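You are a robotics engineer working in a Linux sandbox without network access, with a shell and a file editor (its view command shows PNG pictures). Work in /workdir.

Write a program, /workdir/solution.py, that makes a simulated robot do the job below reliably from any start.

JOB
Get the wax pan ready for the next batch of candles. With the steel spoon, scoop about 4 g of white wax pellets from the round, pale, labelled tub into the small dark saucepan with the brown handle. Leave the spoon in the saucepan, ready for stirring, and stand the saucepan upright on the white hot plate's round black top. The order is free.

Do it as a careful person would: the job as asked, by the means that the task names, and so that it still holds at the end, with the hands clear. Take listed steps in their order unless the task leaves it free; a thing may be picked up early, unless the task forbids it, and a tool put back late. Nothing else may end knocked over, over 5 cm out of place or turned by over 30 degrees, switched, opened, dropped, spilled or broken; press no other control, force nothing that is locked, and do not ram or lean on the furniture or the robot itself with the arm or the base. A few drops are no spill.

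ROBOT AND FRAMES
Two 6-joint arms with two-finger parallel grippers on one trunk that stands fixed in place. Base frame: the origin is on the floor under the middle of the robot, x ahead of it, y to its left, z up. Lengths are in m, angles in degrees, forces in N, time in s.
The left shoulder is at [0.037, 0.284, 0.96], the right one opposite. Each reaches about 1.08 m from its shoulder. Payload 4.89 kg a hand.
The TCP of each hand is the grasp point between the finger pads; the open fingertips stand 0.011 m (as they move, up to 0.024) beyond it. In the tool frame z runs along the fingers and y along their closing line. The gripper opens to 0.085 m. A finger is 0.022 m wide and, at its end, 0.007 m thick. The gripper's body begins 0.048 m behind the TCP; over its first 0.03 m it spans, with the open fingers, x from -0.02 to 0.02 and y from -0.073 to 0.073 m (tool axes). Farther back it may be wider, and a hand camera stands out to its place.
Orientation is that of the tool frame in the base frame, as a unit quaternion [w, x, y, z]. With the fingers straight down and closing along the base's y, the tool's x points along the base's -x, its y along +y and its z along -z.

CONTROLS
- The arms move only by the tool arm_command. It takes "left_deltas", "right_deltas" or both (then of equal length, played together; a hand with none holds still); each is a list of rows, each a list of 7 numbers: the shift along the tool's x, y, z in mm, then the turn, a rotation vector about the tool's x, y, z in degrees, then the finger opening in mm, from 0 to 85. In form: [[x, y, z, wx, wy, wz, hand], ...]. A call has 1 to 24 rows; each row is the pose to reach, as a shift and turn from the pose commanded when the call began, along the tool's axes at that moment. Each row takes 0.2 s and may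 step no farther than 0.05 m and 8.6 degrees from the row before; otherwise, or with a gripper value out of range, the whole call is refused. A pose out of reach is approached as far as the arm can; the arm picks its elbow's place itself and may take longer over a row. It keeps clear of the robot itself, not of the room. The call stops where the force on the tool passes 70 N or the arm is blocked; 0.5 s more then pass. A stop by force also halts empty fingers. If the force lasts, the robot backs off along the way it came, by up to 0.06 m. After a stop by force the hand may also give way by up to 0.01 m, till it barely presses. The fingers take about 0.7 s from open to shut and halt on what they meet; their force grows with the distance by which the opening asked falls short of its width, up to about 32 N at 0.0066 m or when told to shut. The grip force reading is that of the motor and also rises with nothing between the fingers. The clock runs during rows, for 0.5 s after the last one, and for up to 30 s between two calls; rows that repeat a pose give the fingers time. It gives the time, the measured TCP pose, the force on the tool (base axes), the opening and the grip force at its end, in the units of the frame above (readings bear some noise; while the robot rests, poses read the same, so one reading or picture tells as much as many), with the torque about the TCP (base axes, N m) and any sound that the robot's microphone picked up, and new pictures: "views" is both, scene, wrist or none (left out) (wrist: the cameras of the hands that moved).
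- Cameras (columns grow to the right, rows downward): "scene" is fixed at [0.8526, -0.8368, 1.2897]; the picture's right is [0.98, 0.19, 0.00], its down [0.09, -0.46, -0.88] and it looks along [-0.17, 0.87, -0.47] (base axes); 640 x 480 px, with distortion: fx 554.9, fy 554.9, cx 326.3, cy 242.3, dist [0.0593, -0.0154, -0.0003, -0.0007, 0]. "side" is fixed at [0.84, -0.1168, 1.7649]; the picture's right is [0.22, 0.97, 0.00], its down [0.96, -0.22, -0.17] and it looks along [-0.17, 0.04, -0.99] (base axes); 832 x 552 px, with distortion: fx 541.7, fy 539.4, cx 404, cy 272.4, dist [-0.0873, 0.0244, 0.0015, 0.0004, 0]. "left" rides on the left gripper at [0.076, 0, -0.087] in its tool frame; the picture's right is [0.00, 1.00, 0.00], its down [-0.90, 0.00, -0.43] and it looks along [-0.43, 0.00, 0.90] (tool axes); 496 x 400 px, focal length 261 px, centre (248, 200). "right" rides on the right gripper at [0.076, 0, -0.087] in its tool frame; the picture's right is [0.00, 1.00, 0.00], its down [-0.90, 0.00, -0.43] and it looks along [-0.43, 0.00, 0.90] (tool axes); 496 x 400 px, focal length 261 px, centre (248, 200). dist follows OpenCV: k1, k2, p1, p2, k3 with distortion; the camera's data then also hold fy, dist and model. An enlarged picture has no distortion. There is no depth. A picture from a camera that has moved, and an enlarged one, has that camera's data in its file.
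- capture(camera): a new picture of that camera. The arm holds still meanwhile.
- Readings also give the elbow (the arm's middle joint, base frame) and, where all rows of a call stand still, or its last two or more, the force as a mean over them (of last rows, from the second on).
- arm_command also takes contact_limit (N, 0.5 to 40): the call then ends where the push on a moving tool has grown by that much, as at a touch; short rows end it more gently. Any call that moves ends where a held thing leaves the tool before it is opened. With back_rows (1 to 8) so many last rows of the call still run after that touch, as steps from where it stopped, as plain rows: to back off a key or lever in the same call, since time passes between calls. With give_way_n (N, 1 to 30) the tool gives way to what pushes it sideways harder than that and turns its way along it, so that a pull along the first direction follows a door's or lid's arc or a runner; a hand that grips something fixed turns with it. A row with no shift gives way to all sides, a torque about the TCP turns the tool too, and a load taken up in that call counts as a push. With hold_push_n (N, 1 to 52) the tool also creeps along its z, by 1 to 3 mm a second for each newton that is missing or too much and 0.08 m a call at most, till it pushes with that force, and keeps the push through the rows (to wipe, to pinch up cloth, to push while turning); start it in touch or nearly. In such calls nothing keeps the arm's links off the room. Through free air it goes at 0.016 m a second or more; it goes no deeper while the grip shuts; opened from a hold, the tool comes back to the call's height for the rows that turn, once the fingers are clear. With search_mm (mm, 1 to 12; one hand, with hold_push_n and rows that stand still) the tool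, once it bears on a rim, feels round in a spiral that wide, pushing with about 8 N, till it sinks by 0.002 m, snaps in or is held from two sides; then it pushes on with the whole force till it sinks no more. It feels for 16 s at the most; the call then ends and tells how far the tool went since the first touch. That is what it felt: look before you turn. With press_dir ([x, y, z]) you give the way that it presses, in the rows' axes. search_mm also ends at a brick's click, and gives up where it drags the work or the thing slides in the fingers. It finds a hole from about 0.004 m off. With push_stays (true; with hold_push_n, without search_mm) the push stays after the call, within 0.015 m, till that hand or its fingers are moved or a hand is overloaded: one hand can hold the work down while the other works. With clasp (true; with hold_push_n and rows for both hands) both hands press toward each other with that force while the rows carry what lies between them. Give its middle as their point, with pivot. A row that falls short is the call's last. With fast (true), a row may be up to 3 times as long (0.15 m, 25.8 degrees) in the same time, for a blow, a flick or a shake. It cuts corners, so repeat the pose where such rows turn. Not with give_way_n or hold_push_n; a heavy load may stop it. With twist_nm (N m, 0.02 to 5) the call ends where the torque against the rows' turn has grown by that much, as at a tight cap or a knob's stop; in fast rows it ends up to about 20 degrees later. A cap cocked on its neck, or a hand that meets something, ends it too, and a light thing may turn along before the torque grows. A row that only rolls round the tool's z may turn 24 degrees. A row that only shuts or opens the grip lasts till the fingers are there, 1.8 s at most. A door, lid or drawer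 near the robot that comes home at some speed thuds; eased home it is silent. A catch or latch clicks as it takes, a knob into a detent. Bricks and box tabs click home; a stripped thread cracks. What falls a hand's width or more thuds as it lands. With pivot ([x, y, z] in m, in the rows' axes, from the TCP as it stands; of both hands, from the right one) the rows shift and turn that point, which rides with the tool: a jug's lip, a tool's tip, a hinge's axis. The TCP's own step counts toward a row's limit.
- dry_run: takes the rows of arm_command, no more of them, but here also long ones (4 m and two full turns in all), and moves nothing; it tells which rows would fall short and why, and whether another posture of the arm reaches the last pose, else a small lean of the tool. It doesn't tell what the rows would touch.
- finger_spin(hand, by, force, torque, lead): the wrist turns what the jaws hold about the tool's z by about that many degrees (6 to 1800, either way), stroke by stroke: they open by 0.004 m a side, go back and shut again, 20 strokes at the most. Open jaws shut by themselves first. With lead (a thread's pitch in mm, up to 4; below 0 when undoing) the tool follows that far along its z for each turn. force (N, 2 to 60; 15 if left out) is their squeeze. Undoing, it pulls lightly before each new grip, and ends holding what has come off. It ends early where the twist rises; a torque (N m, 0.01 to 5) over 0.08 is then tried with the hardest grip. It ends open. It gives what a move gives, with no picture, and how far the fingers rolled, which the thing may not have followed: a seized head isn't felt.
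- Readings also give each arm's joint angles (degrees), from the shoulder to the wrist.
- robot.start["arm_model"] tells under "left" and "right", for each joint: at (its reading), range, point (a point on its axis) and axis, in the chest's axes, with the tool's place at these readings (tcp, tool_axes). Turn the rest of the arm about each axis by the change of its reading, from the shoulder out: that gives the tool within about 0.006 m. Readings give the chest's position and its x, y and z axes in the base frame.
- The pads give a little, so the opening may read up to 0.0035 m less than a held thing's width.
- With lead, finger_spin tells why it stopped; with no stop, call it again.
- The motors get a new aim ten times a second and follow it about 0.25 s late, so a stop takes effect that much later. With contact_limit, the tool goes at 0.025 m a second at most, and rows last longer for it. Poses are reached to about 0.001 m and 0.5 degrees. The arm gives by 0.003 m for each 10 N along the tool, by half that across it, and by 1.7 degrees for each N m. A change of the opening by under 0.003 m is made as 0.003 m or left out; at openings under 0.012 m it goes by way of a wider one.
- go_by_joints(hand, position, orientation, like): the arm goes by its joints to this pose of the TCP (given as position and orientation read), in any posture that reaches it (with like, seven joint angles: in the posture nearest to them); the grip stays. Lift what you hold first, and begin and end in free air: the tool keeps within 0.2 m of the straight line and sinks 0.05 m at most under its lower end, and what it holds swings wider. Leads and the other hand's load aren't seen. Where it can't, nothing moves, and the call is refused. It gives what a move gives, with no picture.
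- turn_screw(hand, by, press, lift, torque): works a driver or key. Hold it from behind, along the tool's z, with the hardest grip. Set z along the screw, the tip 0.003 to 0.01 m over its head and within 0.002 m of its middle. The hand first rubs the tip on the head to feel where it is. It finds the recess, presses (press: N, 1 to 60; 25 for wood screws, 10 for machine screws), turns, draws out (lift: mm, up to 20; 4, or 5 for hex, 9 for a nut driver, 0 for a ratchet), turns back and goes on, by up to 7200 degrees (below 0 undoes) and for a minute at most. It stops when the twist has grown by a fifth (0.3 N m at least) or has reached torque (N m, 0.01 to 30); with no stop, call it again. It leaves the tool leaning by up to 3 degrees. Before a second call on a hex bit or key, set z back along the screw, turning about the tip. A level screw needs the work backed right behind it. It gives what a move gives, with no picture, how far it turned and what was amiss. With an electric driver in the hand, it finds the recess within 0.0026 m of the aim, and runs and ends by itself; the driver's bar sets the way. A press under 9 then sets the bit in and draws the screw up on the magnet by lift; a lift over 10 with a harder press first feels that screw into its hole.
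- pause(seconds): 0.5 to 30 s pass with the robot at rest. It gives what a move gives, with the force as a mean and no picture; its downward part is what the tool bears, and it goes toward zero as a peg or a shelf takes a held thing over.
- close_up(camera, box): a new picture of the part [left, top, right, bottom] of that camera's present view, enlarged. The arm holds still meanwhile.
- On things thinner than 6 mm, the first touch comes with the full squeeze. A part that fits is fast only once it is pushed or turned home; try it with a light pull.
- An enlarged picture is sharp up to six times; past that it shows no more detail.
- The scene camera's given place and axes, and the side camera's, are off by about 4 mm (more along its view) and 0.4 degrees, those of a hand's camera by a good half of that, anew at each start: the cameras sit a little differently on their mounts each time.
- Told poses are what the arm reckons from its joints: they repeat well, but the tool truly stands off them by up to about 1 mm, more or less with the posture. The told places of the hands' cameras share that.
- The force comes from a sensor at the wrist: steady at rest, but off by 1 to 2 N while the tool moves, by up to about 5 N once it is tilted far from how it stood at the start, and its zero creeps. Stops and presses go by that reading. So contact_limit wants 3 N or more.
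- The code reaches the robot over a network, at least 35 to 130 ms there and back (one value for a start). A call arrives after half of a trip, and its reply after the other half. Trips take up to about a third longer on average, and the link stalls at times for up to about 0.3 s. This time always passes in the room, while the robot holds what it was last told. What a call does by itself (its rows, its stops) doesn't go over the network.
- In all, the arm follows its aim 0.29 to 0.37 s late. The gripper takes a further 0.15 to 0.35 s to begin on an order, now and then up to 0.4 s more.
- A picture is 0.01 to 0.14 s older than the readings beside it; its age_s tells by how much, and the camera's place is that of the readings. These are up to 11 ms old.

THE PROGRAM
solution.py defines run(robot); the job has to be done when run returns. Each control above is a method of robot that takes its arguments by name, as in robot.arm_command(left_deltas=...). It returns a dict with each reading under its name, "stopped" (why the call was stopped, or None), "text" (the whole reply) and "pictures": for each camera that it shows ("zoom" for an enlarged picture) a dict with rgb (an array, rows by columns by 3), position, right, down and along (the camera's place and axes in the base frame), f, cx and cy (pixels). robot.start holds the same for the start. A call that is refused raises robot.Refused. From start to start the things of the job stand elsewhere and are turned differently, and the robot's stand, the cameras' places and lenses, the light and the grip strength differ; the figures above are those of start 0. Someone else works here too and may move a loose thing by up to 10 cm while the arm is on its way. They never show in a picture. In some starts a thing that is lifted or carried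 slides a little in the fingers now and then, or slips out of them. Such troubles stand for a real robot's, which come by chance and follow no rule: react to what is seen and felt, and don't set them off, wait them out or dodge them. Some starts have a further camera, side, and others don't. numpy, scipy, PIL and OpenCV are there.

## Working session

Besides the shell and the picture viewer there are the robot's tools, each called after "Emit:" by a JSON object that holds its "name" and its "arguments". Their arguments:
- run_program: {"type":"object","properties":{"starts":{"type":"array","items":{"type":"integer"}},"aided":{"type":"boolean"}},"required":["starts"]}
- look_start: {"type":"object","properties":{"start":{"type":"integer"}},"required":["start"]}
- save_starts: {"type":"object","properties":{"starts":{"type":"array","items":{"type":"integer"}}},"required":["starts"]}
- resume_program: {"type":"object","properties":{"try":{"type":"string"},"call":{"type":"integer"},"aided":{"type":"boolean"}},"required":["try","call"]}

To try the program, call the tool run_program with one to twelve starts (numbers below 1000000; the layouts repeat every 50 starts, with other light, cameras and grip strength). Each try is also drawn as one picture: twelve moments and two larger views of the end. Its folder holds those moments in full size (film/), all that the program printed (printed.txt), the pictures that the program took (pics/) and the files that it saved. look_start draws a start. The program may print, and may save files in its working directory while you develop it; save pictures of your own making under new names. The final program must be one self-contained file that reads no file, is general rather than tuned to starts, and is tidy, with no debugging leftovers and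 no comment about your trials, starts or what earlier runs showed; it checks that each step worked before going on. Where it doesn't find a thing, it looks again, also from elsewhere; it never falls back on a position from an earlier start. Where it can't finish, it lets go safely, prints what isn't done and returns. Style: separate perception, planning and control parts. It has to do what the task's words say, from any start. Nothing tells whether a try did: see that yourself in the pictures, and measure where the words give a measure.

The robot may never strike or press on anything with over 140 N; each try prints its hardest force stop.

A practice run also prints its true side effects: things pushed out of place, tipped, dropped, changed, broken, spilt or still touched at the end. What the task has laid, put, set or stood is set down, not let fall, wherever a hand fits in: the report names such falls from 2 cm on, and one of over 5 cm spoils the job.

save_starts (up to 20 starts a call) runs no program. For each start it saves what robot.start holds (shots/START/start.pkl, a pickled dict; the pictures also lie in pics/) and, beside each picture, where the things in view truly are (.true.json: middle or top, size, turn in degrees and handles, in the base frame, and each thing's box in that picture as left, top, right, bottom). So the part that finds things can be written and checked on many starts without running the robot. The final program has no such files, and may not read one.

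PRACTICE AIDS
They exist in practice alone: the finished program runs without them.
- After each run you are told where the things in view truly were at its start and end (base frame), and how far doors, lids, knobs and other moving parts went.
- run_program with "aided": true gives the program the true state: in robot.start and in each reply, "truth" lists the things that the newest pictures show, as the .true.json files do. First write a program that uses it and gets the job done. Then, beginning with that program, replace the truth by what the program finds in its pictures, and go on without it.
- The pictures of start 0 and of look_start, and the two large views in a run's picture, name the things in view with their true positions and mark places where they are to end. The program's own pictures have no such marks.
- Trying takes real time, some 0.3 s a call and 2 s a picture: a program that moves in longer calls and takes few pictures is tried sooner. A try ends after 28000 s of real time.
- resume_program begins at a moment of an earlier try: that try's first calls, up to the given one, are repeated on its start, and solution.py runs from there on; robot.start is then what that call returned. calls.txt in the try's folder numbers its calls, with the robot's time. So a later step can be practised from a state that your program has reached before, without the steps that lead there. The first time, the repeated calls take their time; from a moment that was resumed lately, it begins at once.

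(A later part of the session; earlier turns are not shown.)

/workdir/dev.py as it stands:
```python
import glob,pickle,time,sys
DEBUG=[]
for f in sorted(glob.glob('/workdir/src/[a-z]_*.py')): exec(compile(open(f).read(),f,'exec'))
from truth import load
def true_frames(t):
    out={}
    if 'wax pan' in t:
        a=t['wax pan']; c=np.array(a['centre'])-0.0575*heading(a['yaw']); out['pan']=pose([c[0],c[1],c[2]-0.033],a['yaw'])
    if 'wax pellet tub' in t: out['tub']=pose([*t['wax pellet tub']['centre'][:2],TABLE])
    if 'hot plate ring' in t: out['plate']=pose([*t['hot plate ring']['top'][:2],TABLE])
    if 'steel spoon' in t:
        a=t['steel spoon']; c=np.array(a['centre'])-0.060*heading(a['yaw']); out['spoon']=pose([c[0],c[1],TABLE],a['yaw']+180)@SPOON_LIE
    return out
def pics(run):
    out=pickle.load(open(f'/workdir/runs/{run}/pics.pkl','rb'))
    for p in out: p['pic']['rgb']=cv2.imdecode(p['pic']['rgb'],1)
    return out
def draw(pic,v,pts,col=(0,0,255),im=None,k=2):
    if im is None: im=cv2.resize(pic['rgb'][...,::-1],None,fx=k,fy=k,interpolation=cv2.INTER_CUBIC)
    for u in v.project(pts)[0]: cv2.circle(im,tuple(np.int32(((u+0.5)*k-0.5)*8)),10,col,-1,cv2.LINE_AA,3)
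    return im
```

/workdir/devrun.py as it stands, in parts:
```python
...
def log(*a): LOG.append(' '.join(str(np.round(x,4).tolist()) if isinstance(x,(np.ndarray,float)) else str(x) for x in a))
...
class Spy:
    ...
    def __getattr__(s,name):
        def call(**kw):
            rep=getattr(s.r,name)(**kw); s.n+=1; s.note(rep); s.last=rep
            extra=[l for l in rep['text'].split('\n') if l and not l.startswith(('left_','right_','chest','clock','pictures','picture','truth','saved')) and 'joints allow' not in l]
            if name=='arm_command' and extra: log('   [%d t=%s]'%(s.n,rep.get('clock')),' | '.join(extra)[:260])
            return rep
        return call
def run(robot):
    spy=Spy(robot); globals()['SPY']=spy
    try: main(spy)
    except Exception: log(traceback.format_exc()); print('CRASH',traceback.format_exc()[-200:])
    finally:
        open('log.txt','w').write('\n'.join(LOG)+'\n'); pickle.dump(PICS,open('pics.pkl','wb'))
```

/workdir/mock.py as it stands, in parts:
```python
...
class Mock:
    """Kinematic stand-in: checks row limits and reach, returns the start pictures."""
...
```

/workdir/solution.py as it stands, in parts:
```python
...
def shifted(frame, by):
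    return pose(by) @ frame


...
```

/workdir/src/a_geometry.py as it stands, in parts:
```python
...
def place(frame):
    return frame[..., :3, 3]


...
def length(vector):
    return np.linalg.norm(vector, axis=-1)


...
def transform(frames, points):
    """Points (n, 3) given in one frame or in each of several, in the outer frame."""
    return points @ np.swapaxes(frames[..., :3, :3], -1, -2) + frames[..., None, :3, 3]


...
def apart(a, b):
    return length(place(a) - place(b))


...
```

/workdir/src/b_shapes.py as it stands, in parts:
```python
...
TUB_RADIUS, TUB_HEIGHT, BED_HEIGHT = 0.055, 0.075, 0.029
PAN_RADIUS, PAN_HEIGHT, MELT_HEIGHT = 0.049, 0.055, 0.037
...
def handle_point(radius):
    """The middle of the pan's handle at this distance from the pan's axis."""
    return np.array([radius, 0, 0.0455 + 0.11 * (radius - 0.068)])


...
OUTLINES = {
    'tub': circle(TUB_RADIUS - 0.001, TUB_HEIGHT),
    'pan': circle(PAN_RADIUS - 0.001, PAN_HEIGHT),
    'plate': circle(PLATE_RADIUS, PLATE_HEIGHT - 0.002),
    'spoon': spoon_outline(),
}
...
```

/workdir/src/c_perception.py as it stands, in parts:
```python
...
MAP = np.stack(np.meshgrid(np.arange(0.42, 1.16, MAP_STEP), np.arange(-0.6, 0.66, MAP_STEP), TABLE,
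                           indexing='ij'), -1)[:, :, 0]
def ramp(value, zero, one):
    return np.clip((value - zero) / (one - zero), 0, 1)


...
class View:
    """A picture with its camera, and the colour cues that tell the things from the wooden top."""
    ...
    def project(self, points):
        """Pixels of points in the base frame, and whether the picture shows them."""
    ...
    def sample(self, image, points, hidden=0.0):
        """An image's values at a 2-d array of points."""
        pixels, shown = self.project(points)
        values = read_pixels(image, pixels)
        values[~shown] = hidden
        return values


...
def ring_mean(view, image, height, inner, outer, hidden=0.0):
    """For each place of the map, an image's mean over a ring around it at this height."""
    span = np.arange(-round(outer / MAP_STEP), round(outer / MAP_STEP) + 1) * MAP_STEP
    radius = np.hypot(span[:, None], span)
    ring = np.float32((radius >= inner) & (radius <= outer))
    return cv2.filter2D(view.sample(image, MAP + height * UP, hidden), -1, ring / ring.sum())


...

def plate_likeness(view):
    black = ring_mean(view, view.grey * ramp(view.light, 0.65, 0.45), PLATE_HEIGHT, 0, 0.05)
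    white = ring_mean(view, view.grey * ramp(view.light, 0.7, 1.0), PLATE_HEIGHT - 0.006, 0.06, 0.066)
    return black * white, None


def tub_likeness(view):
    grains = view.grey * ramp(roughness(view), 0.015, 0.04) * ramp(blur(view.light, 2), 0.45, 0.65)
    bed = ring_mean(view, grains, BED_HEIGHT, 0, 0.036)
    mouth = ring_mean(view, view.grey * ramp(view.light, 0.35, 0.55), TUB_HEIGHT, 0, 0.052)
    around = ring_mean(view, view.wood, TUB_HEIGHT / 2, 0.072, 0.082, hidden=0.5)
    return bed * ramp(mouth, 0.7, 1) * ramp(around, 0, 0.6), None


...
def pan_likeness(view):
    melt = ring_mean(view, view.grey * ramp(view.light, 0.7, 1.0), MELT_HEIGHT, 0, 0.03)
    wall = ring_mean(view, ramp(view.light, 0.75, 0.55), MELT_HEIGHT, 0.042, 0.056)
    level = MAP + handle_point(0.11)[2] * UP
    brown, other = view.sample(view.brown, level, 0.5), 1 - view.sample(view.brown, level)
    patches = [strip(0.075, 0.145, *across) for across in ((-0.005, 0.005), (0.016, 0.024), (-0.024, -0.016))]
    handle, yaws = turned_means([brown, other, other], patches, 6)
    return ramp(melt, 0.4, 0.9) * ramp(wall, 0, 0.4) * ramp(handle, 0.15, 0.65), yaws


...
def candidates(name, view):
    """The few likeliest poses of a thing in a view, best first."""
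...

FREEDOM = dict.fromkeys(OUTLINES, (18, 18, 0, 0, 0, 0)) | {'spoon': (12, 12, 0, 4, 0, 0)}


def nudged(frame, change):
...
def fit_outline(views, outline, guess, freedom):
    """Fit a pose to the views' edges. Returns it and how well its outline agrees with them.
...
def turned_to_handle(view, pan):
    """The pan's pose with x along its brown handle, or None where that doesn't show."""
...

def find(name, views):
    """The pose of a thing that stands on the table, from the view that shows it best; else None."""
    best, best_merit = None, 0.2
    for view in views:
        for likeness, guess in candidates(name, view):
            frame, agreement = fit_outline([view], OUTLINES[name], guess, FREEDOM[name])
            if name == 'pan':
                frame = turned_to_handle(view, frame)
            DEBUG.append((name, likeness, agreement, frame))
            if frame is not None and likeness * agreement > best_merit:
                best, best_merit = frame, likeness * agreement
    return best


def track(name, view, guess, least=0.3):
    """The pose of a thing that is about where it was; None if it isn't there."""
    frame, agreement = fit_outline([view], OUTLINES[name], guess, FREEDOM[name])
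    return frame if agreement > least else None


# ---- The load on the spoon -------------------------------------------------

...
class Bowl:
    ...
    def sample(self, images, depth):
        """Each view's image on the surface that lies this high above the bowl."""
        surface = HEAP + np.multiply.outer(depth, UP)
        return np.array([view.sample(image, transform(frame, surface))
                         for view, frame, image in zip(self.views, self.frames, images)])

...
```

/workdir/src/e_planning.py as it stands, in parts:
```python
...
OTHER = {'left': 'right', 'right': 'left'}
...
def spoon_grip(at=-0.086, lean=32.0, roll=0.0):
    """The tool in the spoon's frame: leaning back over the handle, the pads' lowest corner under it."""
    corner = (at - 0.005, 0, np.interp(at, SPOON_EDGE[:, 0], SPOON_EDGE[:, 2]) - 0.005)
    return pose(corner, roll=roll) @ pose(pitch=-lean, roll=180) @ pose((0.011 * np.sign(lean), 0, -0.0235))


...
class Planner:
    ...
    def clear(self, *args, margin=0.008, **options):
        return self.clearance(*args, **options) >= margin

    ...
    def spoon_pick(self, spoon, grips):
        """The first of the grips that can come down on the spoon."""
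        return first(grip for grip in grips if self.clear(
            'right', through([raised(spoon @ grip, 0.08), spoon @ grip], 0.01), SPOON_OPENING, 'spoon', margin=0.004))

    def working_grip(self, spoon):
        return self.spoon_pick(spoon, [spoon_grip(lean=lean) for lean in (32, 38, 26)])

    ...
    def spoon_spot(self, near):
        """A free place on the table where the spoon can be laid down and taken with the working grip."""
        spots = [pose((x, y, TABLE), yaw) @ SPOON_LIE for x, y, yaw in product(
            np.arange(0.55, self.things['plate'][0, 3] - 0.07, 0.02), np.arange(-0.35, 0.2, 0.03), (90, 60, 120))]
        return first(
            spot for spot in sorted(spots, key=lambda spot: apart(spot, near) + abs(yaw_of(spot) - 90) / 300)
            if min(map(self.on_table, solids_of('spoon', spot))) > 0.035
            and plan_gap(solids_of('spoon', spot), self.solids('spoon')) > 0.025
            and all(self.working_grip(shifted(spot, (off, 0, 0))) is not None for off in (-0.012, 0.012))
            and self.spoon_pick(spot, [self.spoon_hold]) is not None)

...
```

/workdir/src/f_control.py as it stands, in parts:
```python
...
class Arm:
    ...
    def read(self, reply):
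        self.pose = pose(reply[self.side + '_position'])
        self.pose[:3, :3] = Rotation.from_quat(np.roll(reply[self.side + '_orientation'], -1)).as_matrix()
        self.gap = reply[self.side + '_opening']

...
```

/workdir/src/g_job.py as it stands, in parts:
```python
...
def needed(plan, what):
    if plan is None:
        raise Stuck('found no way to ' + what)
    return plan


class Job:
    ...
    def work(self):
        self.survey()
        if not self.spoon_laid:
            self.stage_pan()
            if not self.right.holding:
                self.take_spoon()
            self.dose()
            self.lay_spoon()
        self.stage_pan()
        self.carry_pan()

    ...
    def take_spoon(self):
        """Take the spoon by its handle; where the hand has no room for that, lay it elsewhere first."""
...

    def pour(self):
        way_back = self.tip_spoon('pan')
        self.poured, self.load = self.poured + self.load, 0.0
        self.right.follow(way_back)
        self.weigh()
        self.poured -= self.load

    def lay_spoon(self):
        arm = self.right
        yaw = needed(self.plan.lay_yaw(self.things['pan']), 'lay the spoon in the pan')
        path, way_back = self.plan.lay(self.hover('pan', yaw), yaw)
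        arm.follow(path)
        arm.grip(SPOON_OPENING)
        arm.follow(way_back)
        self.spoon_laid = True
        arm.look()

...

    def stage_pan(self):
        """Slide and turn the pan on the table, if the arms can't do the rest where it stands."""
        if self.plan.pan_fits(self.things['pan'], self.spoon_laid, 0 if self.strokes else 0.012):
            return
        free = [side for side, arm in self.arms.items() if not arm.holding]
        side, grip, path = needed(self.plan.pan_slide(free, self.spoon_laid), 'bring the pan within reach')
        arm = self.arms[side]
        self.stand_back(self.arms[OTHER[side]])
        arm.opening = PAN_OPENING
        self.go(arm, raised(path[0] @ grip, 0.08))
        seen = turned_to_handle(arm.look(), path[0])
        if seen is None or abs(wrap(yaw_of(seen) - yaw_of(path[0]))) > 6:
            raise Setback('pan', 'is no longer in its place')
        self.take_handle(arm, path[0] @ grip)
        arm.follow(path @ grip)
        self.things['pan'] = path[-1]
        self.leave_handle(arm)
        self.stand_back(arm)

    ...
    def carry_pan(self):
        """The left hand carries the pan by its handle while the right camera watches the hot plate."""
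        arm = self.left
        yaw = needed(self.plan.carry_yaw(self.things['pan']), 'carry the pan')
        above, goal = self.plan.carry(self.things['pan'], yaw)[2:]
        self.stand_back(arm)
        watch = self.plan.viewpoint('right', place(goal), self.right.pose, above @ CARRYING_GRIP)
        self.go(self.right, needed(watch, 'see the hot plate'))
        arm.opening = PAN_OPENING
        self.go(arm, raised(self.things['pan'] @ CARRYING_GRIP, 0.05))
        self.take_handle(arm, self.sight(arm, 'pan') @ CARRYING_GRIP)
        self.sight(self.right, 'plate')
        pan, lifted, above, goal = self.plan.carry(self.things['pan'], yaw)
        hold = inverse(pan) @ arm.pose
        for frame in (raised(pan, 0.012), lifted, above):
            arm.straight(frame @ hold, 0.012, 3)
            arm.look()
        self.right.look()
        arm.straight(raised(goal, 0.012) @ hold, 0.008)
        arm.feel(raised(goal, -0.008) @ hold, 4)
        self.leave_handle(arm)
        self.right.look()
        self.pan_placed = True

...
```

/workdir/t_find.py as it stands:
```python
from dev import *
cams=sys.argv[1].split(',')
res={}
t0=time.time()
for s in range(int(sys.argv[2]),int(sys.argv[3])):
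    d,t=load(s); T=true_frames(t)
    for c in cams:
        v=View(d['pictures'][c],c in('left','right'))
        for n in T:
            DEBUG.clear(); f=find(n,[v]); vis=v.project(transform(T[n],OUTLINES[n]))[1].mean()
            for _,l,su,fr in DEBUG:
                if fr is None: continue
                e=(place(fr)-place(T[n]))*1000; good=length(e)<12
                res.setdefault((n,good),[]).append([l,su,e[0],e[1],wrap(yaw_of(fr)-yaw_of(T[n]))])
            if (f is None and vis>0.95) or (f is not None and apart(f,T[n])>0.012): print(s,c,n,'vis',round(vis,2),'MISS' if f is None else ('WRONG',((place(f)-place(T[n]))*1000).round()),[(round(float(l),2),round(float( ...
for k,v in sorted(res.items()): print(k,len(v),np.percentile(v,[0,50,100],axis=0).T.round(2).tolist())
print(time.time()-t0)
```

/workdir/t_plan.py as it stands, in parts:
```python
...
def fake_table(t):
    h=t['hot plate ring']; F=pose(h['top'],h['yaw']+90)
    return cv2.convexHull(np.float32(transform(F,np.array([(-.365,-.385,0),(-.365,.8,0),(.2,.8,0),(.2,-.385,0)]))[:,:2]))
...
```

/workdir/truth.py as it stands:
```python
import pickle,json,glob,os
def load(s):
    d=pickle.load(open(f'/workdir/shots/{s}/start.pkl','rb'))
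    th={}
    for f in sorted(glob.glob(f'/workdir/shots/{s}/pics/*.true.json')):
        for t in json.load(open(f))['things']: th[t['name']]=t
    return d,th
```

```bash
cd /workdir && nproc; (timeout 560 python t_find.py scene,side 0 14 > tmp/f1.txt 2>&1 &) ; cat > t_surv.py <<'E'
from dev import *
for r in sys.argv[1:]:
    s=int(r.split('start')[1])%50; d,t=load(s); T=true_frames(t)
    ps=[p for p in pics(r) if p['cam'] in OTHER and p['call']>0]
    for p in ps[:5]:
        v=View(p['pic']); o=[]
        for n in T:
            DEBUG.clear(); t0=time.time(); find(n,[v]); vis=v.project(transform(T[n],OUTLINES[n]))[1].mean()
            o.append((n,round(float(vis),1),[(round(float(l),2),round(float(a),2),None if f is None else round(float(apart(f,T[n]))*1000)) for _,l,a,f in DEBUG]))
        print(r,p['cam'],[x for x in o if x[1]>0.3 or x[2]])
E
python t_surv.py 021_start4 021_start1; sleep 100; cat tmp/f1.txt
```

```text
2
021_start4 left [('pan', 1.0, [(0.57, 0.88, 1)]), ('spoon', 0.9, [(0.46, 0.76, 3)])]
021_start4 left [('pan', 0.0, [(0.6, 0.11, 437)]), ('plate', 1.0, [(0.96, 0.97, 3), (0.48, 0.97, 3)]), ('spoon', 1.0, [(0.83, 0.75, 1), (0.64, 0.5, 18), (0.63, 0.75, 1)])]
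021_start4 right [('tub', 1.0, [(0.88, 0.55, 3), (0.74, 0.55, 3), (0.64, 0.55, 3)]), ('spoon', 0.9, [(0.85, 0.73, 3), (0.66, 0.73, 3), (0.63, 0.54, 16)])]
021_start4 right [('tub', 0.0, [(0.45, 0.24, 404)]), ('plate', 1.0, [(0.93, 0.9, 7), (0.49, 0.91, 7)]), ('spoon', 1.0, [(0.91, 0.72, 3), (0.7, 0.72, 3), (0.69, 0.52, 15)])]
021_start4 right [('pan', 0.0, [(0.58, 0.28, None)]), ('plate', 0.6, []), ('spoon', 0.6, [])]
021_start1 left [('pan', 1.0, [(0.64, 0.85, 2)]), ('spoon', 0.9, [(0.78, 0.75, 3), (0.57, 0.57, 20), (0.57, 0.75, 3)])]
021_start1 left [('pan', 0.0, [(0.76, 0.2, 537), (0.7, 0.08, 589), (0.58, 0.14, 549)]), ('tub', 0.0, [(0.56, 0.18, 270), (0.45, 0.21, 242)]), ('plate', 1.0, [(0.98, 0.97, 4), (0.52, 0.97, 4)]), ('spoon', 1.0, [(0.86, 0.73, 3), (0.66, 0.5, 20), (0.62, 0.72, 3)])]
021_start1 right [('tub', 1.0, [(0.99, 0.68, 2), (0.61, 0.67, 2), (0.56, 0.68, 3)]), ('spoon', 0.9, [(0.89, 0.74, 1), (0.7, 0.73, 1), (0.66, 0.61, 15)])]
021_start1 right [('tub', 1.0, [(0.99, 0.74, 0), (0.8, 0.2, 237), (0.62, 0.2, 239)]), ('plate', 1.0, [(0.96, 0.96, 3), (0.48, 0.96, 3), (0.41, 0.96, 3)]), ('spoon', 1.0, [(0.87, 0.72, 3), (0.69, 0.72, 3), (0.64, 0.53, 17)])]
021_start1 right [('pan', 0.0, [(0.58, 0.24, None)]), ('plate', 0.5, []), ('spoon', 0.6, [])]
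```

```bash
cd /workdir && sleep 60; cat tmp/f1.txt
```

```text
1 scene pan vis 1.0 MISS [(0.6, 0.22), (0.51, 0.22), (0.42, 0.18)]
2 scene tub vis 1.0 ('WRONG', array([  0., -13.,   0.])) [(0.74, 0.48), (0.71, 0.48), (0.6, 0.15)]
3 scene pan vis 1.0 ('WRONG', array([-12.,  14.,   0.])) [(0.98, 0.95), (0.53, 0.95), (0.4, 0.95)]
3 scene tub vis 1.0 ('WRONG', array([-12.,  16.,   0.])) [(0.87, 0.11), (0.78, 0.8), (0.77, 0.11)]
3 scene plate vis 1.0 ('WRONG', array([-14.,  13.,   0.])) [(0.66, 0.76), (0.59, 0.69), (0.42, 0.69)]
3 scene spoon vis 1.0 ('WRONG', array([-5., 24., -0.])) [(0.72, 0.48), (0.66, 0.36), (0.6, 0.45)]
4 scene pan vis 1.0 MISS [(0.54, 0.13), (0.44, 0.26), (0.41, 0.26)]
5 scene spoon vis 1.0 MISS [(0.5, 0.34), (0.43, 0.2), (0.43, 0.27)]
7 scene pan vis 1.0 MISS []
7 scene tub vis 1.0 MISS [(0.64, 0.08), (0.51, 0.08), (0.42, 0.08)]
8 scene pan vis 1.0 ('WRONG', array([ 1., 21.,  0.])) [(0.9, 0.92), (0.47, 0.92)]
8 scene tub vis 1.0 ('WRONG', array([ 3., 20.,  0.])) [(0.69, 0.17), (0.61, 0.37), (0.57, 0.38)]
8 scene plate vis 1.0 ('WRONG', array([-1., 15.,  0.])) [(0.73, 0.8), (0.61, 0.68)]
8 scene spoon vis 1.0 MISS [(0.46, 0.33), (0.43, 0.39), (0.43, 0.29)]
10 scene plate vis 1.0 ('WRONG', array([-0., 16.,  0.])) [(0.65, 0.83), (0.58, 0.58)]
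12 scene pan vis 1.0 ('WRONG', array([366., 331.,  -0.])) [(0.75, 0.32), (0.55, 0.23), (0.5, 0.3)]
12 scene plate vis 1.0 ('WRONG', array([-4., 12.,  0.])) [(0.67, 0.84), (0.56, 0.56)]
13 scene pan vis 1.0 ('WRONG', array([244., 226.,   0.])) [(0.6, 0.39), (0.41, 0.39)]
('pan', np.False_) 28 [[0.4, 0.54, 0.98], [0.09, 0.26, 0.95], [-203.06, 298.37, 599.32], [-611.12, 330.5, 590.56], [-166.89, 8.46, 176.62]]
('pan', np.True_) 40 [[0.43, 0.69, 1.0], [0.83, 0.9, 0.93], [-6.17, 1.0, 9.15], [-4.79, 0.81, 11.3], [-3.42, 0.36, 1.79]]
('plate', np.False_) 18 [[0.41, 0.59, 0.73], [0.27, 0.64, 0.84], [-489.34, -3.5, 2.52], [-533.21, 12.27, 560.06], [0.0, 0.0, 0.0]]
('plate', np.True_) 42 [[0.4, 0.67, 0.99], [0.56, 0.83, 0.96], [-7.99, -0.78, 7.02], [-10.75, -0.04, 10.66], [0.0, 0.0, 0.0]]
('spoon', np.False_) 27 [[0.43, 0.6, 0.82], [0.2, 0.48, 0.77], [-349.65, -2.21, 232.89], [-287.03, 14.91, 269.29], [-8.97, -0.45, 151.75]]
('spoon', np.True_) 57 [[0.51, 0.68, 0.91], [0.49, 0.74, 0.84], [-10.36, -2.09, 8.47], [-11.16, 1.26, 11.39], [-1.68, -0.19, 5.26]]
('tub', np.False_) 34 [[0.42, 0.57, 0.87], [-0.05, 0.16, 0.8], [-173.0, 2.52, 380.97], [-237.0, 28.72, 719.24], [0.0, 0.0, 0.0]]
('tub', np.True_) 50 [[0.43, 0.7, 1.0], [0.38, 0.68, 0.81], [-6.63, 0.47, 9.98], [-11.68, 1.46, 7.51], [0.0, 0.0, 0.0]]
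167.9994421005249
```

```bash
cd /workdir && python - <<'E'
from dev import *
ims=[]
for r in ('021_start4','021_start1'):
    s=int(r.split('start')[1])%50; d,t=load(s); T=true_frames(t)
    p=[p for p in pics(r) if p['cam'] in OTHER and p['call']>0][0]; v=View(p['pic'])
    k=np.unravel_index(length(MAP-place(T['pan'])).argmin(),MAP.shape[:2])
    melt = ring_mean(v, v.grey * ramp(v.light, 0.7, 1.0), MELT_HEIGHT, 0, 0.03)[k]
    wall = ring_mean(v, ramp(v.light, 0.75, 0.55), MELT_HEIGHT, 0.042, 0.056)[k]
    pts=transform(T['pan'],np.array([handle_point(r) for r in np.arange(0.05,0.17,0.01)]))
    print(melt,wall,v.sample(v.brown,pts[None]).round(1))
    ims.append(np.hstack([p['pic']['rgb'][...,::-1],np.uint8(np.dstack([v.grey,v.wood*.3,v.brown])*255)]))
cv2.imwrite('tmp/m.png',np.vstack(ims))
E
```

```text
1.0 0.22056292 [[0.  0.  0.  0.9 1.  1.  1.  1.  1.  1.  1.  0.7]]
1.0 0.24669975 [[0.  0.  0.  0.7 1.  1.  1.  0.6 0.5 1.  1.  0.2]]
```

View /workdir/tmp/m.png

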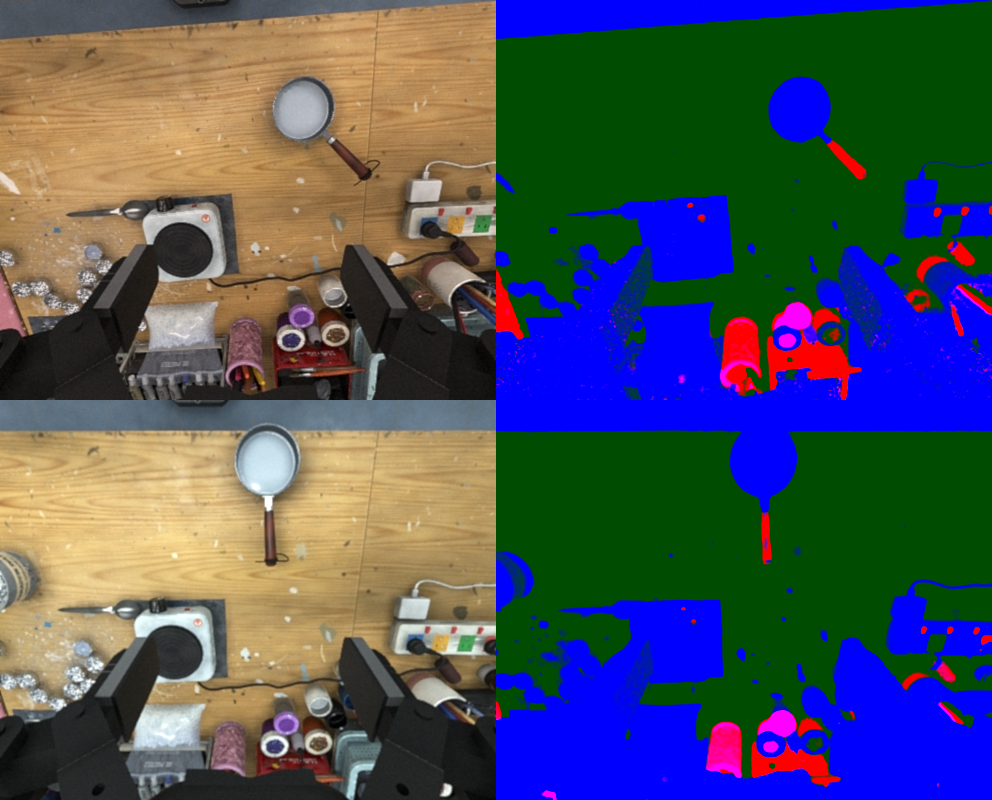

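```bash
cd /workdir && python - <<'E'
s=open('src/c_perception.py').read()
s=s.replace("ramp(view.light, 0.75, 0.55), MELT_HEIGHT, 0.042, 0.056)","ramp(view.light, 0.85, 0.6), MELT_HEIGHT, 0.042, 0.056)")
s=s.replace("return ramp(melt, 0.4, 0.9) * ramp(wall, 0, 0.4) * ramp(handle, 0.15, 0.65), yaws","return ramp(melt, 0.3, 0.8) * ramp(wall, 0, 0.2) * ramp(handle, 0.15, 0.65) * stands_free(view), yaws")
s=s.replace("""    around = ring_mean(view, view.wood, TUB_HEIGHT / 2, 0.072, 0.082, hidden=0.5)
    return bed * ramp(mouth, 0.7, 1) * ramp(around, 0, 0.6), None""","""    return bed * ramp(mouth, 0.7, 1) * stands_free(view), None""")
s=s.replace('''def plate_likeness(''','''def stands_free(view):
    return ramp(ring_mean(view, view.wood, MELT_HEIGHT, 0.072, 0.082, hidden=0.5), 0, 0.5)


def plate_likeness(''')
s=s.replace("""| {'spoon': (12, 12, 0, 4, 0, 0)}
""","""| {'spoon': (12, 12, 0, 4, 0, 0)}
LEAST_AGREEMENT = {'tub': 0.3, 'pan': 0.45, 'plate': 0.45, 'spoon': 0.45}
""")
a=s.index('def find('); b=s.index('# ---- The load')
s=s[:a]+'''def track(name, view, guess):
    """The exact pose of a thing that is about at the guess; None if it isn't there."""
    frame, agreement = fit_outline([view], OUTLINES[name], guess, FREEDOM[name])
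    return frame if agreement > LEAST_AGREEMENT[name] else None


def find(name, views):
    """The pose of a thing that stands on the table, from the view that shows it best; else None."""
    best, best_merit = None, 0.0
    for view in views:
        for likeness, guess in candidates(name, view):
            frame, agreement = fit_outline([view], OUTLINES[name], guess, FREEDOM[name])
            if name == 'pan':
                frame = turned_to_handle(view, frame)
            if frame is not None and agreement > LEAST_AGREEMENT[name] and likeness * agreement > best_merit:
                best, best_merit = frame, likeness * agreement
    return best


'''+s[b:]
open('src/c_perception.py','w').write(s)

s=open('devrun.py').read()
s=s.replace("def run(robot):","""def fr(f): return None if f is None else ' '.join('%.1f'%x for x in (*(place(f)*1000),*Rotation.from_matrix(f[:3,:3]).as_euler('ZYX',degrees=True)))
def hook(owner,name,after=None,before=None):
    get=(lambda:globals()[name]) if owner is None else (lambda:getattr(owner,name))
    old=get()
    def new(*a,**k):
        if before: before(*a,**k)
        r=old(*a,**k)
        if after: after(r,*a,**k)
        return r
    globals().__setitem__(name,new) if owner is None else setattr(owner,name,new)
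hook(None,'fit_outline',lambda r,*a:DEBUG.append(r[1]))
hook(None,'track',lambda r,n,v,g,*a:log('  track',n,'agree %.2f'%DEBUG[-1],None if r is None else ((place(r)-place(g))*1000).round(1),'true',None if r is None or n not in true_frames(TRUE) else ((place(r)-place(true_frames(TRUE)[n]))*1000).round(1)))
hook(None,'find',lambda r,n,v:log('  find',n,fr(r),'best agree %.2f'%max(DEBUG+[0]),'true',fr(true_frames(TRUE).get(n))),lambda *a:DEBUG.clear())
for m in [m for m in vars(Job) if not m.startswith('_') and m not in ('go','stand_back','sight','undone','hover','tip_spoon','weigh','pinch','touch_table')]:
    hook(Job,m,None,lambda j,*a,m=m:log('[%d t=%s]'%(SPY.n,getattr(SPY,'clock',0)),m,*[x for x in a if isinstance(x,(float,str))]))
hook(Bowl,'grams',lambda r,b,e:log('  [%d] WEIGH %.2f agree %.2f'%(SPY.n,r,b.agreement),fr(b.frame)))
hook(Job,'pinch',lambda r,j,arm,*a:log('  gap',arm.gap))
hook(Arm,'feel',lambda r,arm,goal,*a:log('  feel',r,((place(arm.pose)-place(goal))*1000).round(1)))
hook(Planner,'scoop_yaw',lambda r,p,u,d:log('  yaw',r,'drift',(d*1000).round()))
hook(None,'stroke_lift',lambda r,*a:log('  lift',r)); hook(None,'shedding_pitch',lambda r,*a:log('  pitch',r))
hook(Setback,'__init__',lambda r,s,*a:log('SETBACK',*a)); hook(Stuck,'__init__',lambda r,s,*a:log('STUCK',*a,''.join(traceback.format_stack(limit=12)[-12:-2:])[-1200:]))
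main=run
def run(robot):""")
s=s.replace("s.last=rep","s.last=rep; s.clock=rep.get('clock',s.clock)").replace("s.n=0;","s.n=0; s.clock=0;")
open('devrun.py','w').write(s)
E
cat > t_job.py <<'E'
import dev, mock
from dev import *
from t_plan import fake_table
import random
for s in range(int(sys.argv[1]),int(sys.argv[2])):
    random.seed(s); m=mock.Mock(s); T=true_frames(m.t); state=dict(load=0); ev=[]
    dev.find=lambda n,v:T[n]; dev.track=lambda n,v,g,*a:g; dev.table_outline=lambda v:fake_table(m.t); dev.turned_to_handle=lambda v,p:p
    dev.fit_outline=lambda v,o,g,f:(g,1.0); dev.View=lambda *a,**k:None
    class B:
        def __init__(s,v,g): s.frame=g; s.agreement=1
        def grams(s,e): return state['load']
    dev.Bowl=B
    class J(Job):
        def scoop(j,w): state['load']=w*random.uniform(0.6,1.7); ev.append('sc'); Job.scoop(j,w)
        def shed(j,w): state['load']*=random.uniform(0.6,1); ev.append('sh'); Job.shed(j,w)
        def pour(j): state['load']=0; ev.append('po'); Job.pour(j)
    dev.Job=J
    if 'extra' in globals(): extra()
    t0=time.time(); print(s,end=' '); dev.run(m); print('    ',round(m.clock),m.calls,' '.join(ev),round(time.time()-t0,1))
E
python t_job.py 0 40 2>&1 | paste - - | cut -c1-220
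```

```text
0 Done, with about 4.2 g of pellets.	     192 70 sc sh sh po 0.5
1 Done, with about 4.4 g of pellets.	     263 94 sc po sc sh po 0.6
2 Done, with about 4.0 g of pellets.	     240 92 sc sh sh po 0.9
3 Done, with about 4.1 g of pellets.	     211 73 sc po sc po 0.5
4 Done, with about 3.8 g of pellets.	     240 83 sc po sc po 0.7
5 Done, with about 4.2 g of pellets.	     219 79 sc sh sh po 0.6
6 Done, with about 4.3 g of pellets.	     220 80 sc sh sh po 0.8
7 Done, with about 3.8 g of pellets.	     172 64 sc po 0.8
8 Done, with about 4.0 g of pellets.	     220 81 sc po sc sh po 0.5
9 Done, with about 3.8 g of pellets.	     234 82 sc sh po sc po 0.5
10 Done, with about 3.8 g of pellets.	     182 74 sc sh po 0.5
11 Done, with about 3.6 g of pellets.	     165 62 sc sh po 0.4
12 Done, with about 3.9 g of pellets.	     200 74 sc sh po 0.8
13 Done, with about 4.2 g of pellets.	     220 78 sc po sc po 0.5
14 Done, with about 4.2 g of pellets.	     257 91 sc po sc sh po 1.7
15 Done, with about 4.0 g of pellets.	     187 74 sc sh po 0.5
16 Done, with about 4.0 g of pellets.	     174 65 sc po 0.5
17 Done, with about 4.3 g of pellets.	     179 75 sc sh po 0.4
18 Done, with about 4.3 g of pellets.	     255 94 sc po sc po 0.6
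19 Done, with about 4.0 g of pellets.	     230 82 sc sh sh po 0.9
20 Done, with about 4.2 g of pellets.	     324 115 sc sh sh sh sh po sc po 1.3
21 Done, with about 4.3 g of pellets.	     204 74 sc po sc po 0.7
22 Done, with about 4.3 g of pellets.	     192 72 sc sh po 0.6
23 Done, with about 3.8 g of pellets.	     241 89 sc sh sh sh po 0.6
24 Done, with about 4.4 g of pellets.	     276 99 sc sh sh po sc po 0.7
25 Done, with about 4.1 g of pellets.	     172 64 sc po 0.7
26 Done, with about 3.9 g of pellets.	     201 74 sc sh po 0.6
27 Done, with about 3.7 g of pellets.	     307 107 sc sh sh sh po sc po 1.0
28 Done, with about 3.7 g of pellets.	     218 85 sc po sc po 0.5
29 Done, with about 4.2 g of pellets.	     264 91 sc sh po sc po 0.9
30 Stopping: found no way to tip the spoon over the pan.	Not done: 4 g of pellets in the pan (it has about 0.0 g); the spoon in the pan; the pan on the hot plate.
     148 63 sc sh po 0.4	31 Done, with about 4.0 g of pellets.
     301 103 sc po sc po sc po 1.0	32 Done, with about 3.8 g of pellets.
     238 84 sc po sc po 0.9	33 Done, with about 4.2 g of pellets.
     218 85 sc sh po 0.5	34 Done, with about 3.9 g of pellets.
     207 86 sc sh po 0.9	35 Done, with about 4.3 g of pellets.
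     201 73 sc sh po 0.5	36 Done, with about 3.8 g of pellets.
     180 66 sc po 0.4	37 Done, with about 4.2 g of pellets.
     262 91 sc sh po sc po 0.6	38 Done, with about 4.0 g of pellets.
     193 71 sc sh po 0.5	39 Done, with about 4.0 g of pellets.
     244 84 sc po sc po 1.1	
```

```bash
cd /workdir && python - <<'E'
s=open('src/g_job.py').read()
s=s.replace("""            self.stage_pan()
            if not self.right.holding:
                self.take_spoon()
""","""            if not self.right.holding:
                self.stage_pan(play=0.012)
                self.take_spoon()
""").replace("""        self.stage_pan()
        self.carry_pan()""","""        self.carry_pan()""")
s=s.replace("    def stage_pan(self):","    def stage_pan(self, play=0.0):").replace("0 if self.strokes else 0.012","play")
s=s.replace("""    def pour(self):
""","""    def pour(self):
        self.stage_pan()
""").replace("""    def lay_spoon(self):
        arm = self.right
""","""    def lay_spoon(self):
        arm = self.right
        self.stage_pan()
""").replace("""        arm = self.left
        yaw = needed(self.plan.carry_yaw""","""        arm = self.left
        self.stage_pan()
        yaw = needed(self.plan.carry_yaw""")
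open('src/g_job.py','w').write(s)
s=open('src/e_planning.py').read()
s=s.replace("all(self.working_grip(shifted(spot, (off, 0, 0))) is not None for off in (-0.012, 0.012))","all(self.spoon_pick(shifted(spot, (off, 0, 0)), [spoon_grip()]) is not None for off in (-0.012, 0.012))")
open('src/e_planning.py','w').write(s)
E
python t_job.py 30 31; cat src/[a-g]_*.py devrun.py > solution.py
```

```text
30 Done, with about 3.8 g of pellets.
     270 103 sc sh po sc po 0.7
```

Emit:
{"name": "run_program", "arguments": {"starts": [1,3,4,13], "aided": true}}

```text
start 1: the program ran to its end; ended at 19 s after 10 calls; force stops 0; side effects: none; picture: runs/024_start1/film.png
truly, at the start (base frame, m): steel spoon middle [0.835, -0.109, 0.769], turned -89.0 degrees; wax pellet tub middle [0.767, -0.27, 0.798], turned -172.0 degrees; wax pan middle [0.635, 0.223, 0.793], turned 3.0 degrees; hot plate ring top [0.905, 0.047, 0.826], turned -90.0 degrees
truly, at the end (base frame, m): steel spoon middle [0.835, -0.109, 0.769], turned -89.0 degrees; wax pellet tub middle [0.767, -0.27, 0.798], turned -172.0 degrees; wax pan middle [0.635, 0.223, 0.793], turned 3.0 degrees; hot plate ring top [0.905, 0.047, 0.826], turned -90.0 degrees; charger cable plug middle [0.792, 0.817, 0.763], turned -90.0 degrees; wax-filled foil mould middle [0.919, -0.154, 0.767], turned 93.0 degrees; hot plate knob middle [0.817, 0.018, 0.792], turned to 0.0 degrees (shut 0.0, open 240.0); foil mould middle [0.956, -0.136, 0.767], turned 129.0 degrees
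truly, parts that move: hot plate knob turns from 0 (shut) to 240 (open) degrees: 0 at the start, 0 to 0 on the way, 0 at the end
CRASH 012)
    ~~~~~~~~~~~~~~^^^^^^^^^^^^
  File "solution.py", line 1327, in new
    if before: before(*a,**k)
               ~~~~~~^^^^^^^^
TypeError: <lambda>() got an unexpected keyword argument 'play'

start 3: the program ran to its end; ended at 18 s after 10 calls; force stops 0; side effects: none; picture: runs/024_start3/film.png
truly, at the start (base frame, m): steel spoon middle [0.866, -0.174, 0.769], turned -93.0 degrees; wax pellet tub middle [0.612, -0.255, 0.798], turned -75.0 degrees; wax pan middle [0.698, 0.148, 0.793], turned 66.0 degrees; hot plate ring top [0.946, -0.023, 0.826], turned -94.0 degrees
truly, at the end (base frame, m): steel spoon middle [0.866, -0.174, 0.769], turned -93.0 degrees; wax pellet tub middle [0.612, -0.255, 0.798], turned -75.0 degrees; wax pan middle [0.698, 0.148, 0.793], turned 66.0 degrees; hot plate ring top [0.946, -0.023, 0.826], turned -94.0 degrees; hot plate knob middle [0.856, -0.046, 0.792], turned to 0.0 degrees (shut 0.0, open 240.0); wax-filled foil mould middle [0.947, -0.224, 0.767], turned 89.0 degrees; hot plate middle [0.941, -0.02, 0.794], turned -91.0 degrees
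truly, parts that move: hot plate knob turns from 0 (shut) to 240 (open) degrees: 0 at the start, 0 to 0 on the way, 0 at the end
CRASH 012)
    ~~~~~~~~~~~~~~^^^^^^^^^^^^
  File "solution.py", line 1327, in new
    if before: before(*a,**k)
               ~~~~~~^^^^^^^^
TypeError: <lambda>() got an unexpected keyword argument 'play'

start 4: the program ran to its end; ended at 19 s after 10 calls; force stops 0; side effects: none; picture: runs/024_start4/film.png
truly, at the start (base frame, m): steel spoon middle [0.837, -0.093, 0.769], turned -86.0 degrees; wax pellet tub middle [0.608, -0.304, 0.798], turned -87.0 degrees; wax pan middle [0.686, 0.322, 0.793], turned 47.0 degrees; hot plate ring top [0.897, 0.067, 0.826], turned -86.0 degrees; hot plate knob middle [0.811, 0.033, 0.792], turned to 0.0 degrees (shut 0.0, open 240.0)
truly, at the end (base frame, m): steel spoon middle [0.837, -0.093, 0.769], turned -86.0 degrees; wax pellet tub middle [0.608, -0.304, 0.798], turned -87.0 degrees; wax pan middle [0.686, 0.322, 0.793], turned 47.0 degrees; hot plate ring top [0.897, 0.067, 0.826], turned -86.0 degrees; charger cable plug middle [0.735, 0.828, 0.763], turned -87.0 degrees; charger cable middle [0.741, 0.666, 0.763]; wax-filled foil mould middle [0.924, -0.132, 0.767], turned 97.0 degrees
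truly, parts that move: hot plate knob turns from 0 (shut) to 240 (open) degrees: 0 at the start, 0 to 0 on the way, 0 at the end
CRASH 012)
    ~~~~~~~~~~~~~~^^^^^^^^^^^^
  File "solution.py", line 1327, in new
    if before: before(*a,**k)
               ~~~~~~^^^^^^^^
TypeError: <lambda>() got an unexpected keyword argument 'play'

start 13: the program ran to its end; ended at 19 s after 10 calls; force stops 0; side effects: none; picture: runs/024_start13/film.png
truly, at the start (base frame, m): steel spoon middle [0.827, -0.215, 0.769], turned -95.0 degrees; wax pellet tub middle [0.592, -0.25, 0.798], turned 9.0 degrees; wax pan middle [0.713, 0.181, 0.793], turned 60.0 degrees; hot plate ring top [0.912, -0.066, 0.826], turned -96.0 degrees; hot plate knob middle [0.822, -0.086, 0.792], turned to 0.0 degrees (shut 0.0, open 240.0); wax-filled foil mould middle [0.906, -0.267, 0.767], turned 87.0 degrees; hot plate middle [0.907, -0.064, 0.794], turned -93.0 degrees; phone charger middle [0.877, 0.407, 0.771], turned -98.0 degrees
truly, at the end (base frame, m): steel spoon middle [0.827, -0.215, 0.769], turned -95.0 degrees; wax pellet tub middle [0.592, -0.25, 0.798], turned 9.0 degrees; wax pan middle [0.713, 0.181, 0.793], turned 60.0 degrees; hot plate ring top [0.912, -0.066, 0.826], turned -96.0 degrees; hot plate knob middle [0.822, -0.086, 0.792], turned to 0.0 degrees (shut 0.0, open 240.0); hot plate middle [0.907, -0.064, 0.794], turned -93.0 degrees; wax-filled foil mould middle [0.906, -0.267, 0.767], turned 87.0 degrees; taped black dye bottle cap middle [1.227, -0.175, 1.03], turned -78.0 degrees; white glue bottle cap middle [1.23, -0.131, 1.056], turned -75.0 degrees; foil mould middle [0.945, -0.253, 0.767], turned 123.0 degrees; foil mould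 middle [0.964, -0.208, 0.767], turned 139.0 degrees
truly, parts that move: hot plate knob turns from 0 (shut) to 240 (open) degrees: 0 at the start, 0 to 0 on the way, 0 at the end
CRASH 012)
    ~~~~~~~~~~~~~~^^^^^^^^^^^^
  File "solution.py", line 1327, in new
    if before: before(*a,**k)
               ~~~~~~^^^^^^^^
TypeError: <lambda>() got an unexpected keyword argument 'play'
```

```bash
cd /workdir && sed -i 's/lambda j,\*a,m=m:log/lambda j,*a,m=m,**k:log/' devrun.py && cat > smoke.py <<'E'
import mock,dev,random,os,sys,time
from t_plan import fake_table
code=open('/workdir/solution.py').read(); head,sep,tail=code.partition('# ---- development wrapper')
for s in range(int(sys.argv[1]),int(sys.argv[2])):
    os.chdir('/workdir'); random.seed(s); m=mock.Mock(s); T=dev.true_frames(m.t); state=dict(load=0); ev=[]; g={}; exec(compile(head,'/workdir/solution.py','exec'),g)
    g.update(find=lambda n,v:T[n],table_outline=lambda v:fake_table(m.t),turned_to_handle=lambda v,p:p,fit_outline=lambda v,o,g,f:(g,1.0),View=lambda *a,**k:None)
    class B:
        def __init__(s,v,g,*a): s.frame=g; s.agreement=1
        def grams(s,e): return state['load']
    g['Bowl']=B; J=g['Job']
    def wrap(name,f):
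        old=getattr(J,name)
        def new(j,*a): f(*a); ev.append(name[:2]); old(j,*a)
        setattr(J,name,new)
    wrap('scoop',lambda w:state.update(load=w*random.uniform(0.6,1.7))); wrap('shed',lambda w:state.update(load=state['load']*random.uniform(0.6,1))); wrap('pour',lambda:state.update(load=0))
    exec(compile('\n'*head.count('\n')+sep+tail,'/workdir/solution.py','exec'),g); os.chdir('/workdir/tmp')
    print(s,end=' '); g['run'](m); print('    ',round(m.clock),m.calls,' '.join(ev))
E
cat > build.sh <<'E'
cd /workdir; cat src/[a-g]_*.py devrun.py "$@" > solution.py; python smoke.py 2 3
E
sh build.sh; cat runs/024_start*/log.txt | grep find
```

```text
2 Done, with about 4.0 g of pellets.
     240 92 sc sh sh po
  find tub 767.0 -270.3 760.0 0.0 0.0 0.0 best agree 0.73 true 767.0 -270.0 760.0 0.0 0.0 0.0
  find pan 578.9 218.8 760.0 4.3 0.0 0.0 best agree 0.85 true 577.6 220.0 760.0 3.0 0.0 0.0
  find plate 903.2 50.7 760.0 0.0 0.0 0.0 best agree 0.97 true 905.0 47.0 760.0 0.0 0.0 0.0
  find spoon 835.2 -45.9 771.5 90.8 0.0 -13.5 best agree 0.75 true 834.0 -49.0 771.5 91.0 0.0 -13.5
  find tub 592.9 -249.3 760.0 0.0 0.0 0.0 best agree 0.75 true 592.0 -250.0 760.0 0.0 0.0 0.0
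  find pan 680.8 128.3 760.0 59.8 0.0 0.0 best agree 0.94 true 684.2 131.2 760.0 60.0 0.0 0.0
  find plate 907.4 -67.9 760.0 0.0 0.0 0.0 best agree 0.97 true 912.0 -66.0 760.0 0.0 0.0 0.0
  find spoon 830.1 -154.1 771.5 85.1 0.0 -13.5 best agree 0.77 true 832.2 -155.2 771.5 85.0 0.0 -13.5
  find tub 609.7 -250.7 760.0 0.0 0.0 0.0 best agree 0.52 true 612.0 -255.0 760.0 0.0 0.0 0.0
  find pan 670.3 100.0 760.0 65.4 0.0 0.0 best agree 0.91 true 674.6 95.5 760.0 66.0 0.0 0.0
  find plate 945.0 -18.8 760.0 0.0 0.0 0.0 best agree 0.95 true 946.0 -23.0 760.0 0.0 0.0 0.0
  find spoon 871.3 -113.0 771.5 86.8 0.0 -13.5 best agree 0.77 true 869.1 -114.1 771.5 87.0 0.0 -13.5
  find tub 605.3 -302.6 760.0 0.0 0.0 0.0 best agree 0.55 true 608.0 -304.0 760.0 0.0 0.0 0.0
  find pan 647.4 279.3 760.0 47.3 0.0 0.0 best agree 0.88 true 646.8 279.9 760.0 47.0 0.0 0.0
  find plate 895.1 69.4 760.0 0.0 0.0 0.0 best agree 0.97 true 897.0 67.0 760.0 0.0 0.0 0.0
  find spoon 829.1 -32.6 771.5 94.1 0.0 -13.5 best agree 0.75 true 832.8 -33.1 771.5 94.0 0.0 -13.5
```

Emit:
{"name": "run_program", "arguments": {"starts": [1,3,4,13], "aided": true}}

```text
start 1: the program ran to its end; ended at 642 s after 206 calls; force stops 0; side effects: spoon was dropped, not set down; picture: runs/025_start1/film.png
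truly, at the start (base frame, m): steel spoon middle [0.835, -0.109, 0.769], turned -89.0 degrees; wax pellet tub middle [0.767, -0.27, 0.798], turned -172.0 degrees; wax pan middle [0.635, 0.223, 0.793], turned 3.0 degrees; hot plate ring top [0.905, 0.047, 0.826], turned -90.0 degrees
truly, at the end (base frame, m): steel spoon middle [0.592, 0.187, 0.805], turned -70.0 degrees; wax pellet tub middle [0.759, -0.256, 0.798], turned -172.0 degrees; wax pan middle [0.634, 0.222, 0.793], turned 3.0 degrees; hot plate ring top [0.905, 0.047, 0.826], turned -90.0 degrees; charger cable plug middle [0.792, 0.817, 0.763], turned -90.0 degrees
truly, parts that move: hot plate knob turns from 0 (shut) to 240 (open) degrees: 0 at the start, 0 to 0 on the way, -0 at the end; blue socket switch turns from -13 (shut) to 13 (open) degrees: 13 at the start, 13 to 13 on the way, 13 at the end
The spoon slipped out of the fingers; looking again.
The spoon was not between the fingers; looking again.
The spoon slipped out of the fingers; looking again.
The spoon is no longer in its place; looking again.
The spoon is no longer in its place; looking again.
The spoon is no longer in its place; looking again.
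Stopping: found no way to reach the spoon.
Not done: 4 g of pellets in the pan (it has about 0.0 g); the spoon in the pan; the pan on the hot plate.

start 3: the program ran to its end; ended at 333 s after 107 calls; force stops 0; side effects: none; picture: runs/025_start3/film.png
truly, at the start (base frame, m): steel spoon middle [0.866, -0.174, 0.769], turned -93.0 degrees; wax pellet tub middle [0.612, -0.255, 0.798], turned -75.0 degrees; wax pan middle [0.698, 0.148, 0.793], turned 66.0 degrees; hot plate ring top [0.946, -0.023, 0.826], turned -94.0 degrees
truly, at the end (base frame, m): steel spoon middle [0.669, 0.064, 0.816], turned -91.0 degrees; wax pellet tub middle [0.602, -0.237, 0.798], turned -73.0 degrees; wax pan middle [0.698, 0.148, 0.793], turned 66.0 degrees; hot plate ring top [0.946, -0.023, 0.826], turned -94.0 degrees
truly, parts that move: hot plate knob turns from 0 (shut) to 240 (open) degrees: 0 at the start, 0 to 0 on the way, -0 at the end; blue socket switch turns from -13 (shut) to 13 (open) degrees: 13 at the start, 13 to 13 on the way, 13 at the end; second yellow socket switch turns from -13 (shut) to 13 (open) degrees: 13 at the start, 13 to 13 on the way, 13 at the end
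The spoon slipped out of the fingers; looking again.
The spoon is no longer in its place; looking again.
Stopping: found no way to reach the spoon.
Not done: 4 g of pellets in the pan (it has about 4.3 g); the spoon in the pan; the pan on the hot plate.

start 4: the program ran to its end; ended at 341 s after 129 calls; force stops 0; side effects: none; picture: runs/025_start4/film.png
truly, at the start (base frame, m): steel spoon middle [0.837, -0.093, 0.769], turned -86.0 degrees; wax pellet tub middle [0.608, -0.304, 0.798], turned -87.0 degrees; wax pan middle [0.686, 0.322, 0.793], turned 47.0 degrees; hot plate ring top [0.897, 0.067, 0.826], turned -86.0 degrees; hot plate knob middle [0.811, 0.033, 0.792], turned to 0.0 degrees (shut 0.0, open 240.0)
truly, at the end (base frame, m): steel spoon middle [0.889, 0.036, 0.87], turned -109.0 degrees; wax pellet tub middle [0.608, -0.303, 0.798], turned -87.0 degrees; wax pan middle [0.881, 0.123, 0.859], turned 110.0 degrees; hot plate ring top [0.897, 0.068, 0.826], turned -86.0 degrees; charger cable plug middle [0.735, 0.828, 0.763], turned -87.0 degrees; charger cable middle [0.741, 0.666, 0.763]
truly, parts that move: hot plate knob turns from 0 (shut) to 240 (open) degrees: 0 at the start, 0 to 0 on the way, -0 at the end; blue socket switch turns from -13 (shut) to 13 (open) degrees: 13 at the start, 13 to 13 on the way, 13 at the end; second yellow socket switch turns from -13 (shut) to 13 (open) degrees: 13 at the start, 13 to 13 on the way, 13 at the end
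Done, with about 4.1 g of pellets.

start 13: the program ran to its end; ended at 197 s after 82 calls; force stops 0; side effects: none; picture: runs/025_start13/film.png
truly, at the start (base frame, m): steel spoon middle [0.827, -0.215, 0.769], turned -95.0 degrees; wax pellet tub middle [0.592, -0.25, 0.798], turned 9.0 degrees; wax pan middle [0.713, 0.181, 0.793], turned 60.0 degrees; hot plate ring top [0.912, -0.066, 0.826], turned -96.0 degrees; hot plate knob middle [0.822, -0.086, 0.792], turned to 0.0 degrees (shut 0.0, open 240.0); wax-filled foil mould middle [0.906, -0.267, 0.767], turned 87.0 degrees; hot plate middle [0.907, -0.064, 0.794], turned -93.0 degrees; phone charger middle [0.877, 0.407, 0.771], turned -98.0 degrees
truly, at the end (base frame, m): steel spoon middle [0.911, -0.1, 0.87], turned -79.0 degrees; wax pellet tub middle [0.588, -0.243, 0.798], turned 9.0 degrees; wax pan middle [0.912, -0.008, 0.858], turned 85.0 degrees; hot plate ring top [0.912, -0.066, 0.826], turned -96.0 degrees
truly, parts that move: hot plate knob turns from 0 (shut) to 240 (open) degrees: 0 at the start, 0 to 0 on the way, -0 at the end; blue socket switch turns from -13 (shut) to 13 (open) degrees: 13 at the start, 13 to 13 on the way, 13 at the end
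Done, with about 3.7 g of pellets.
```

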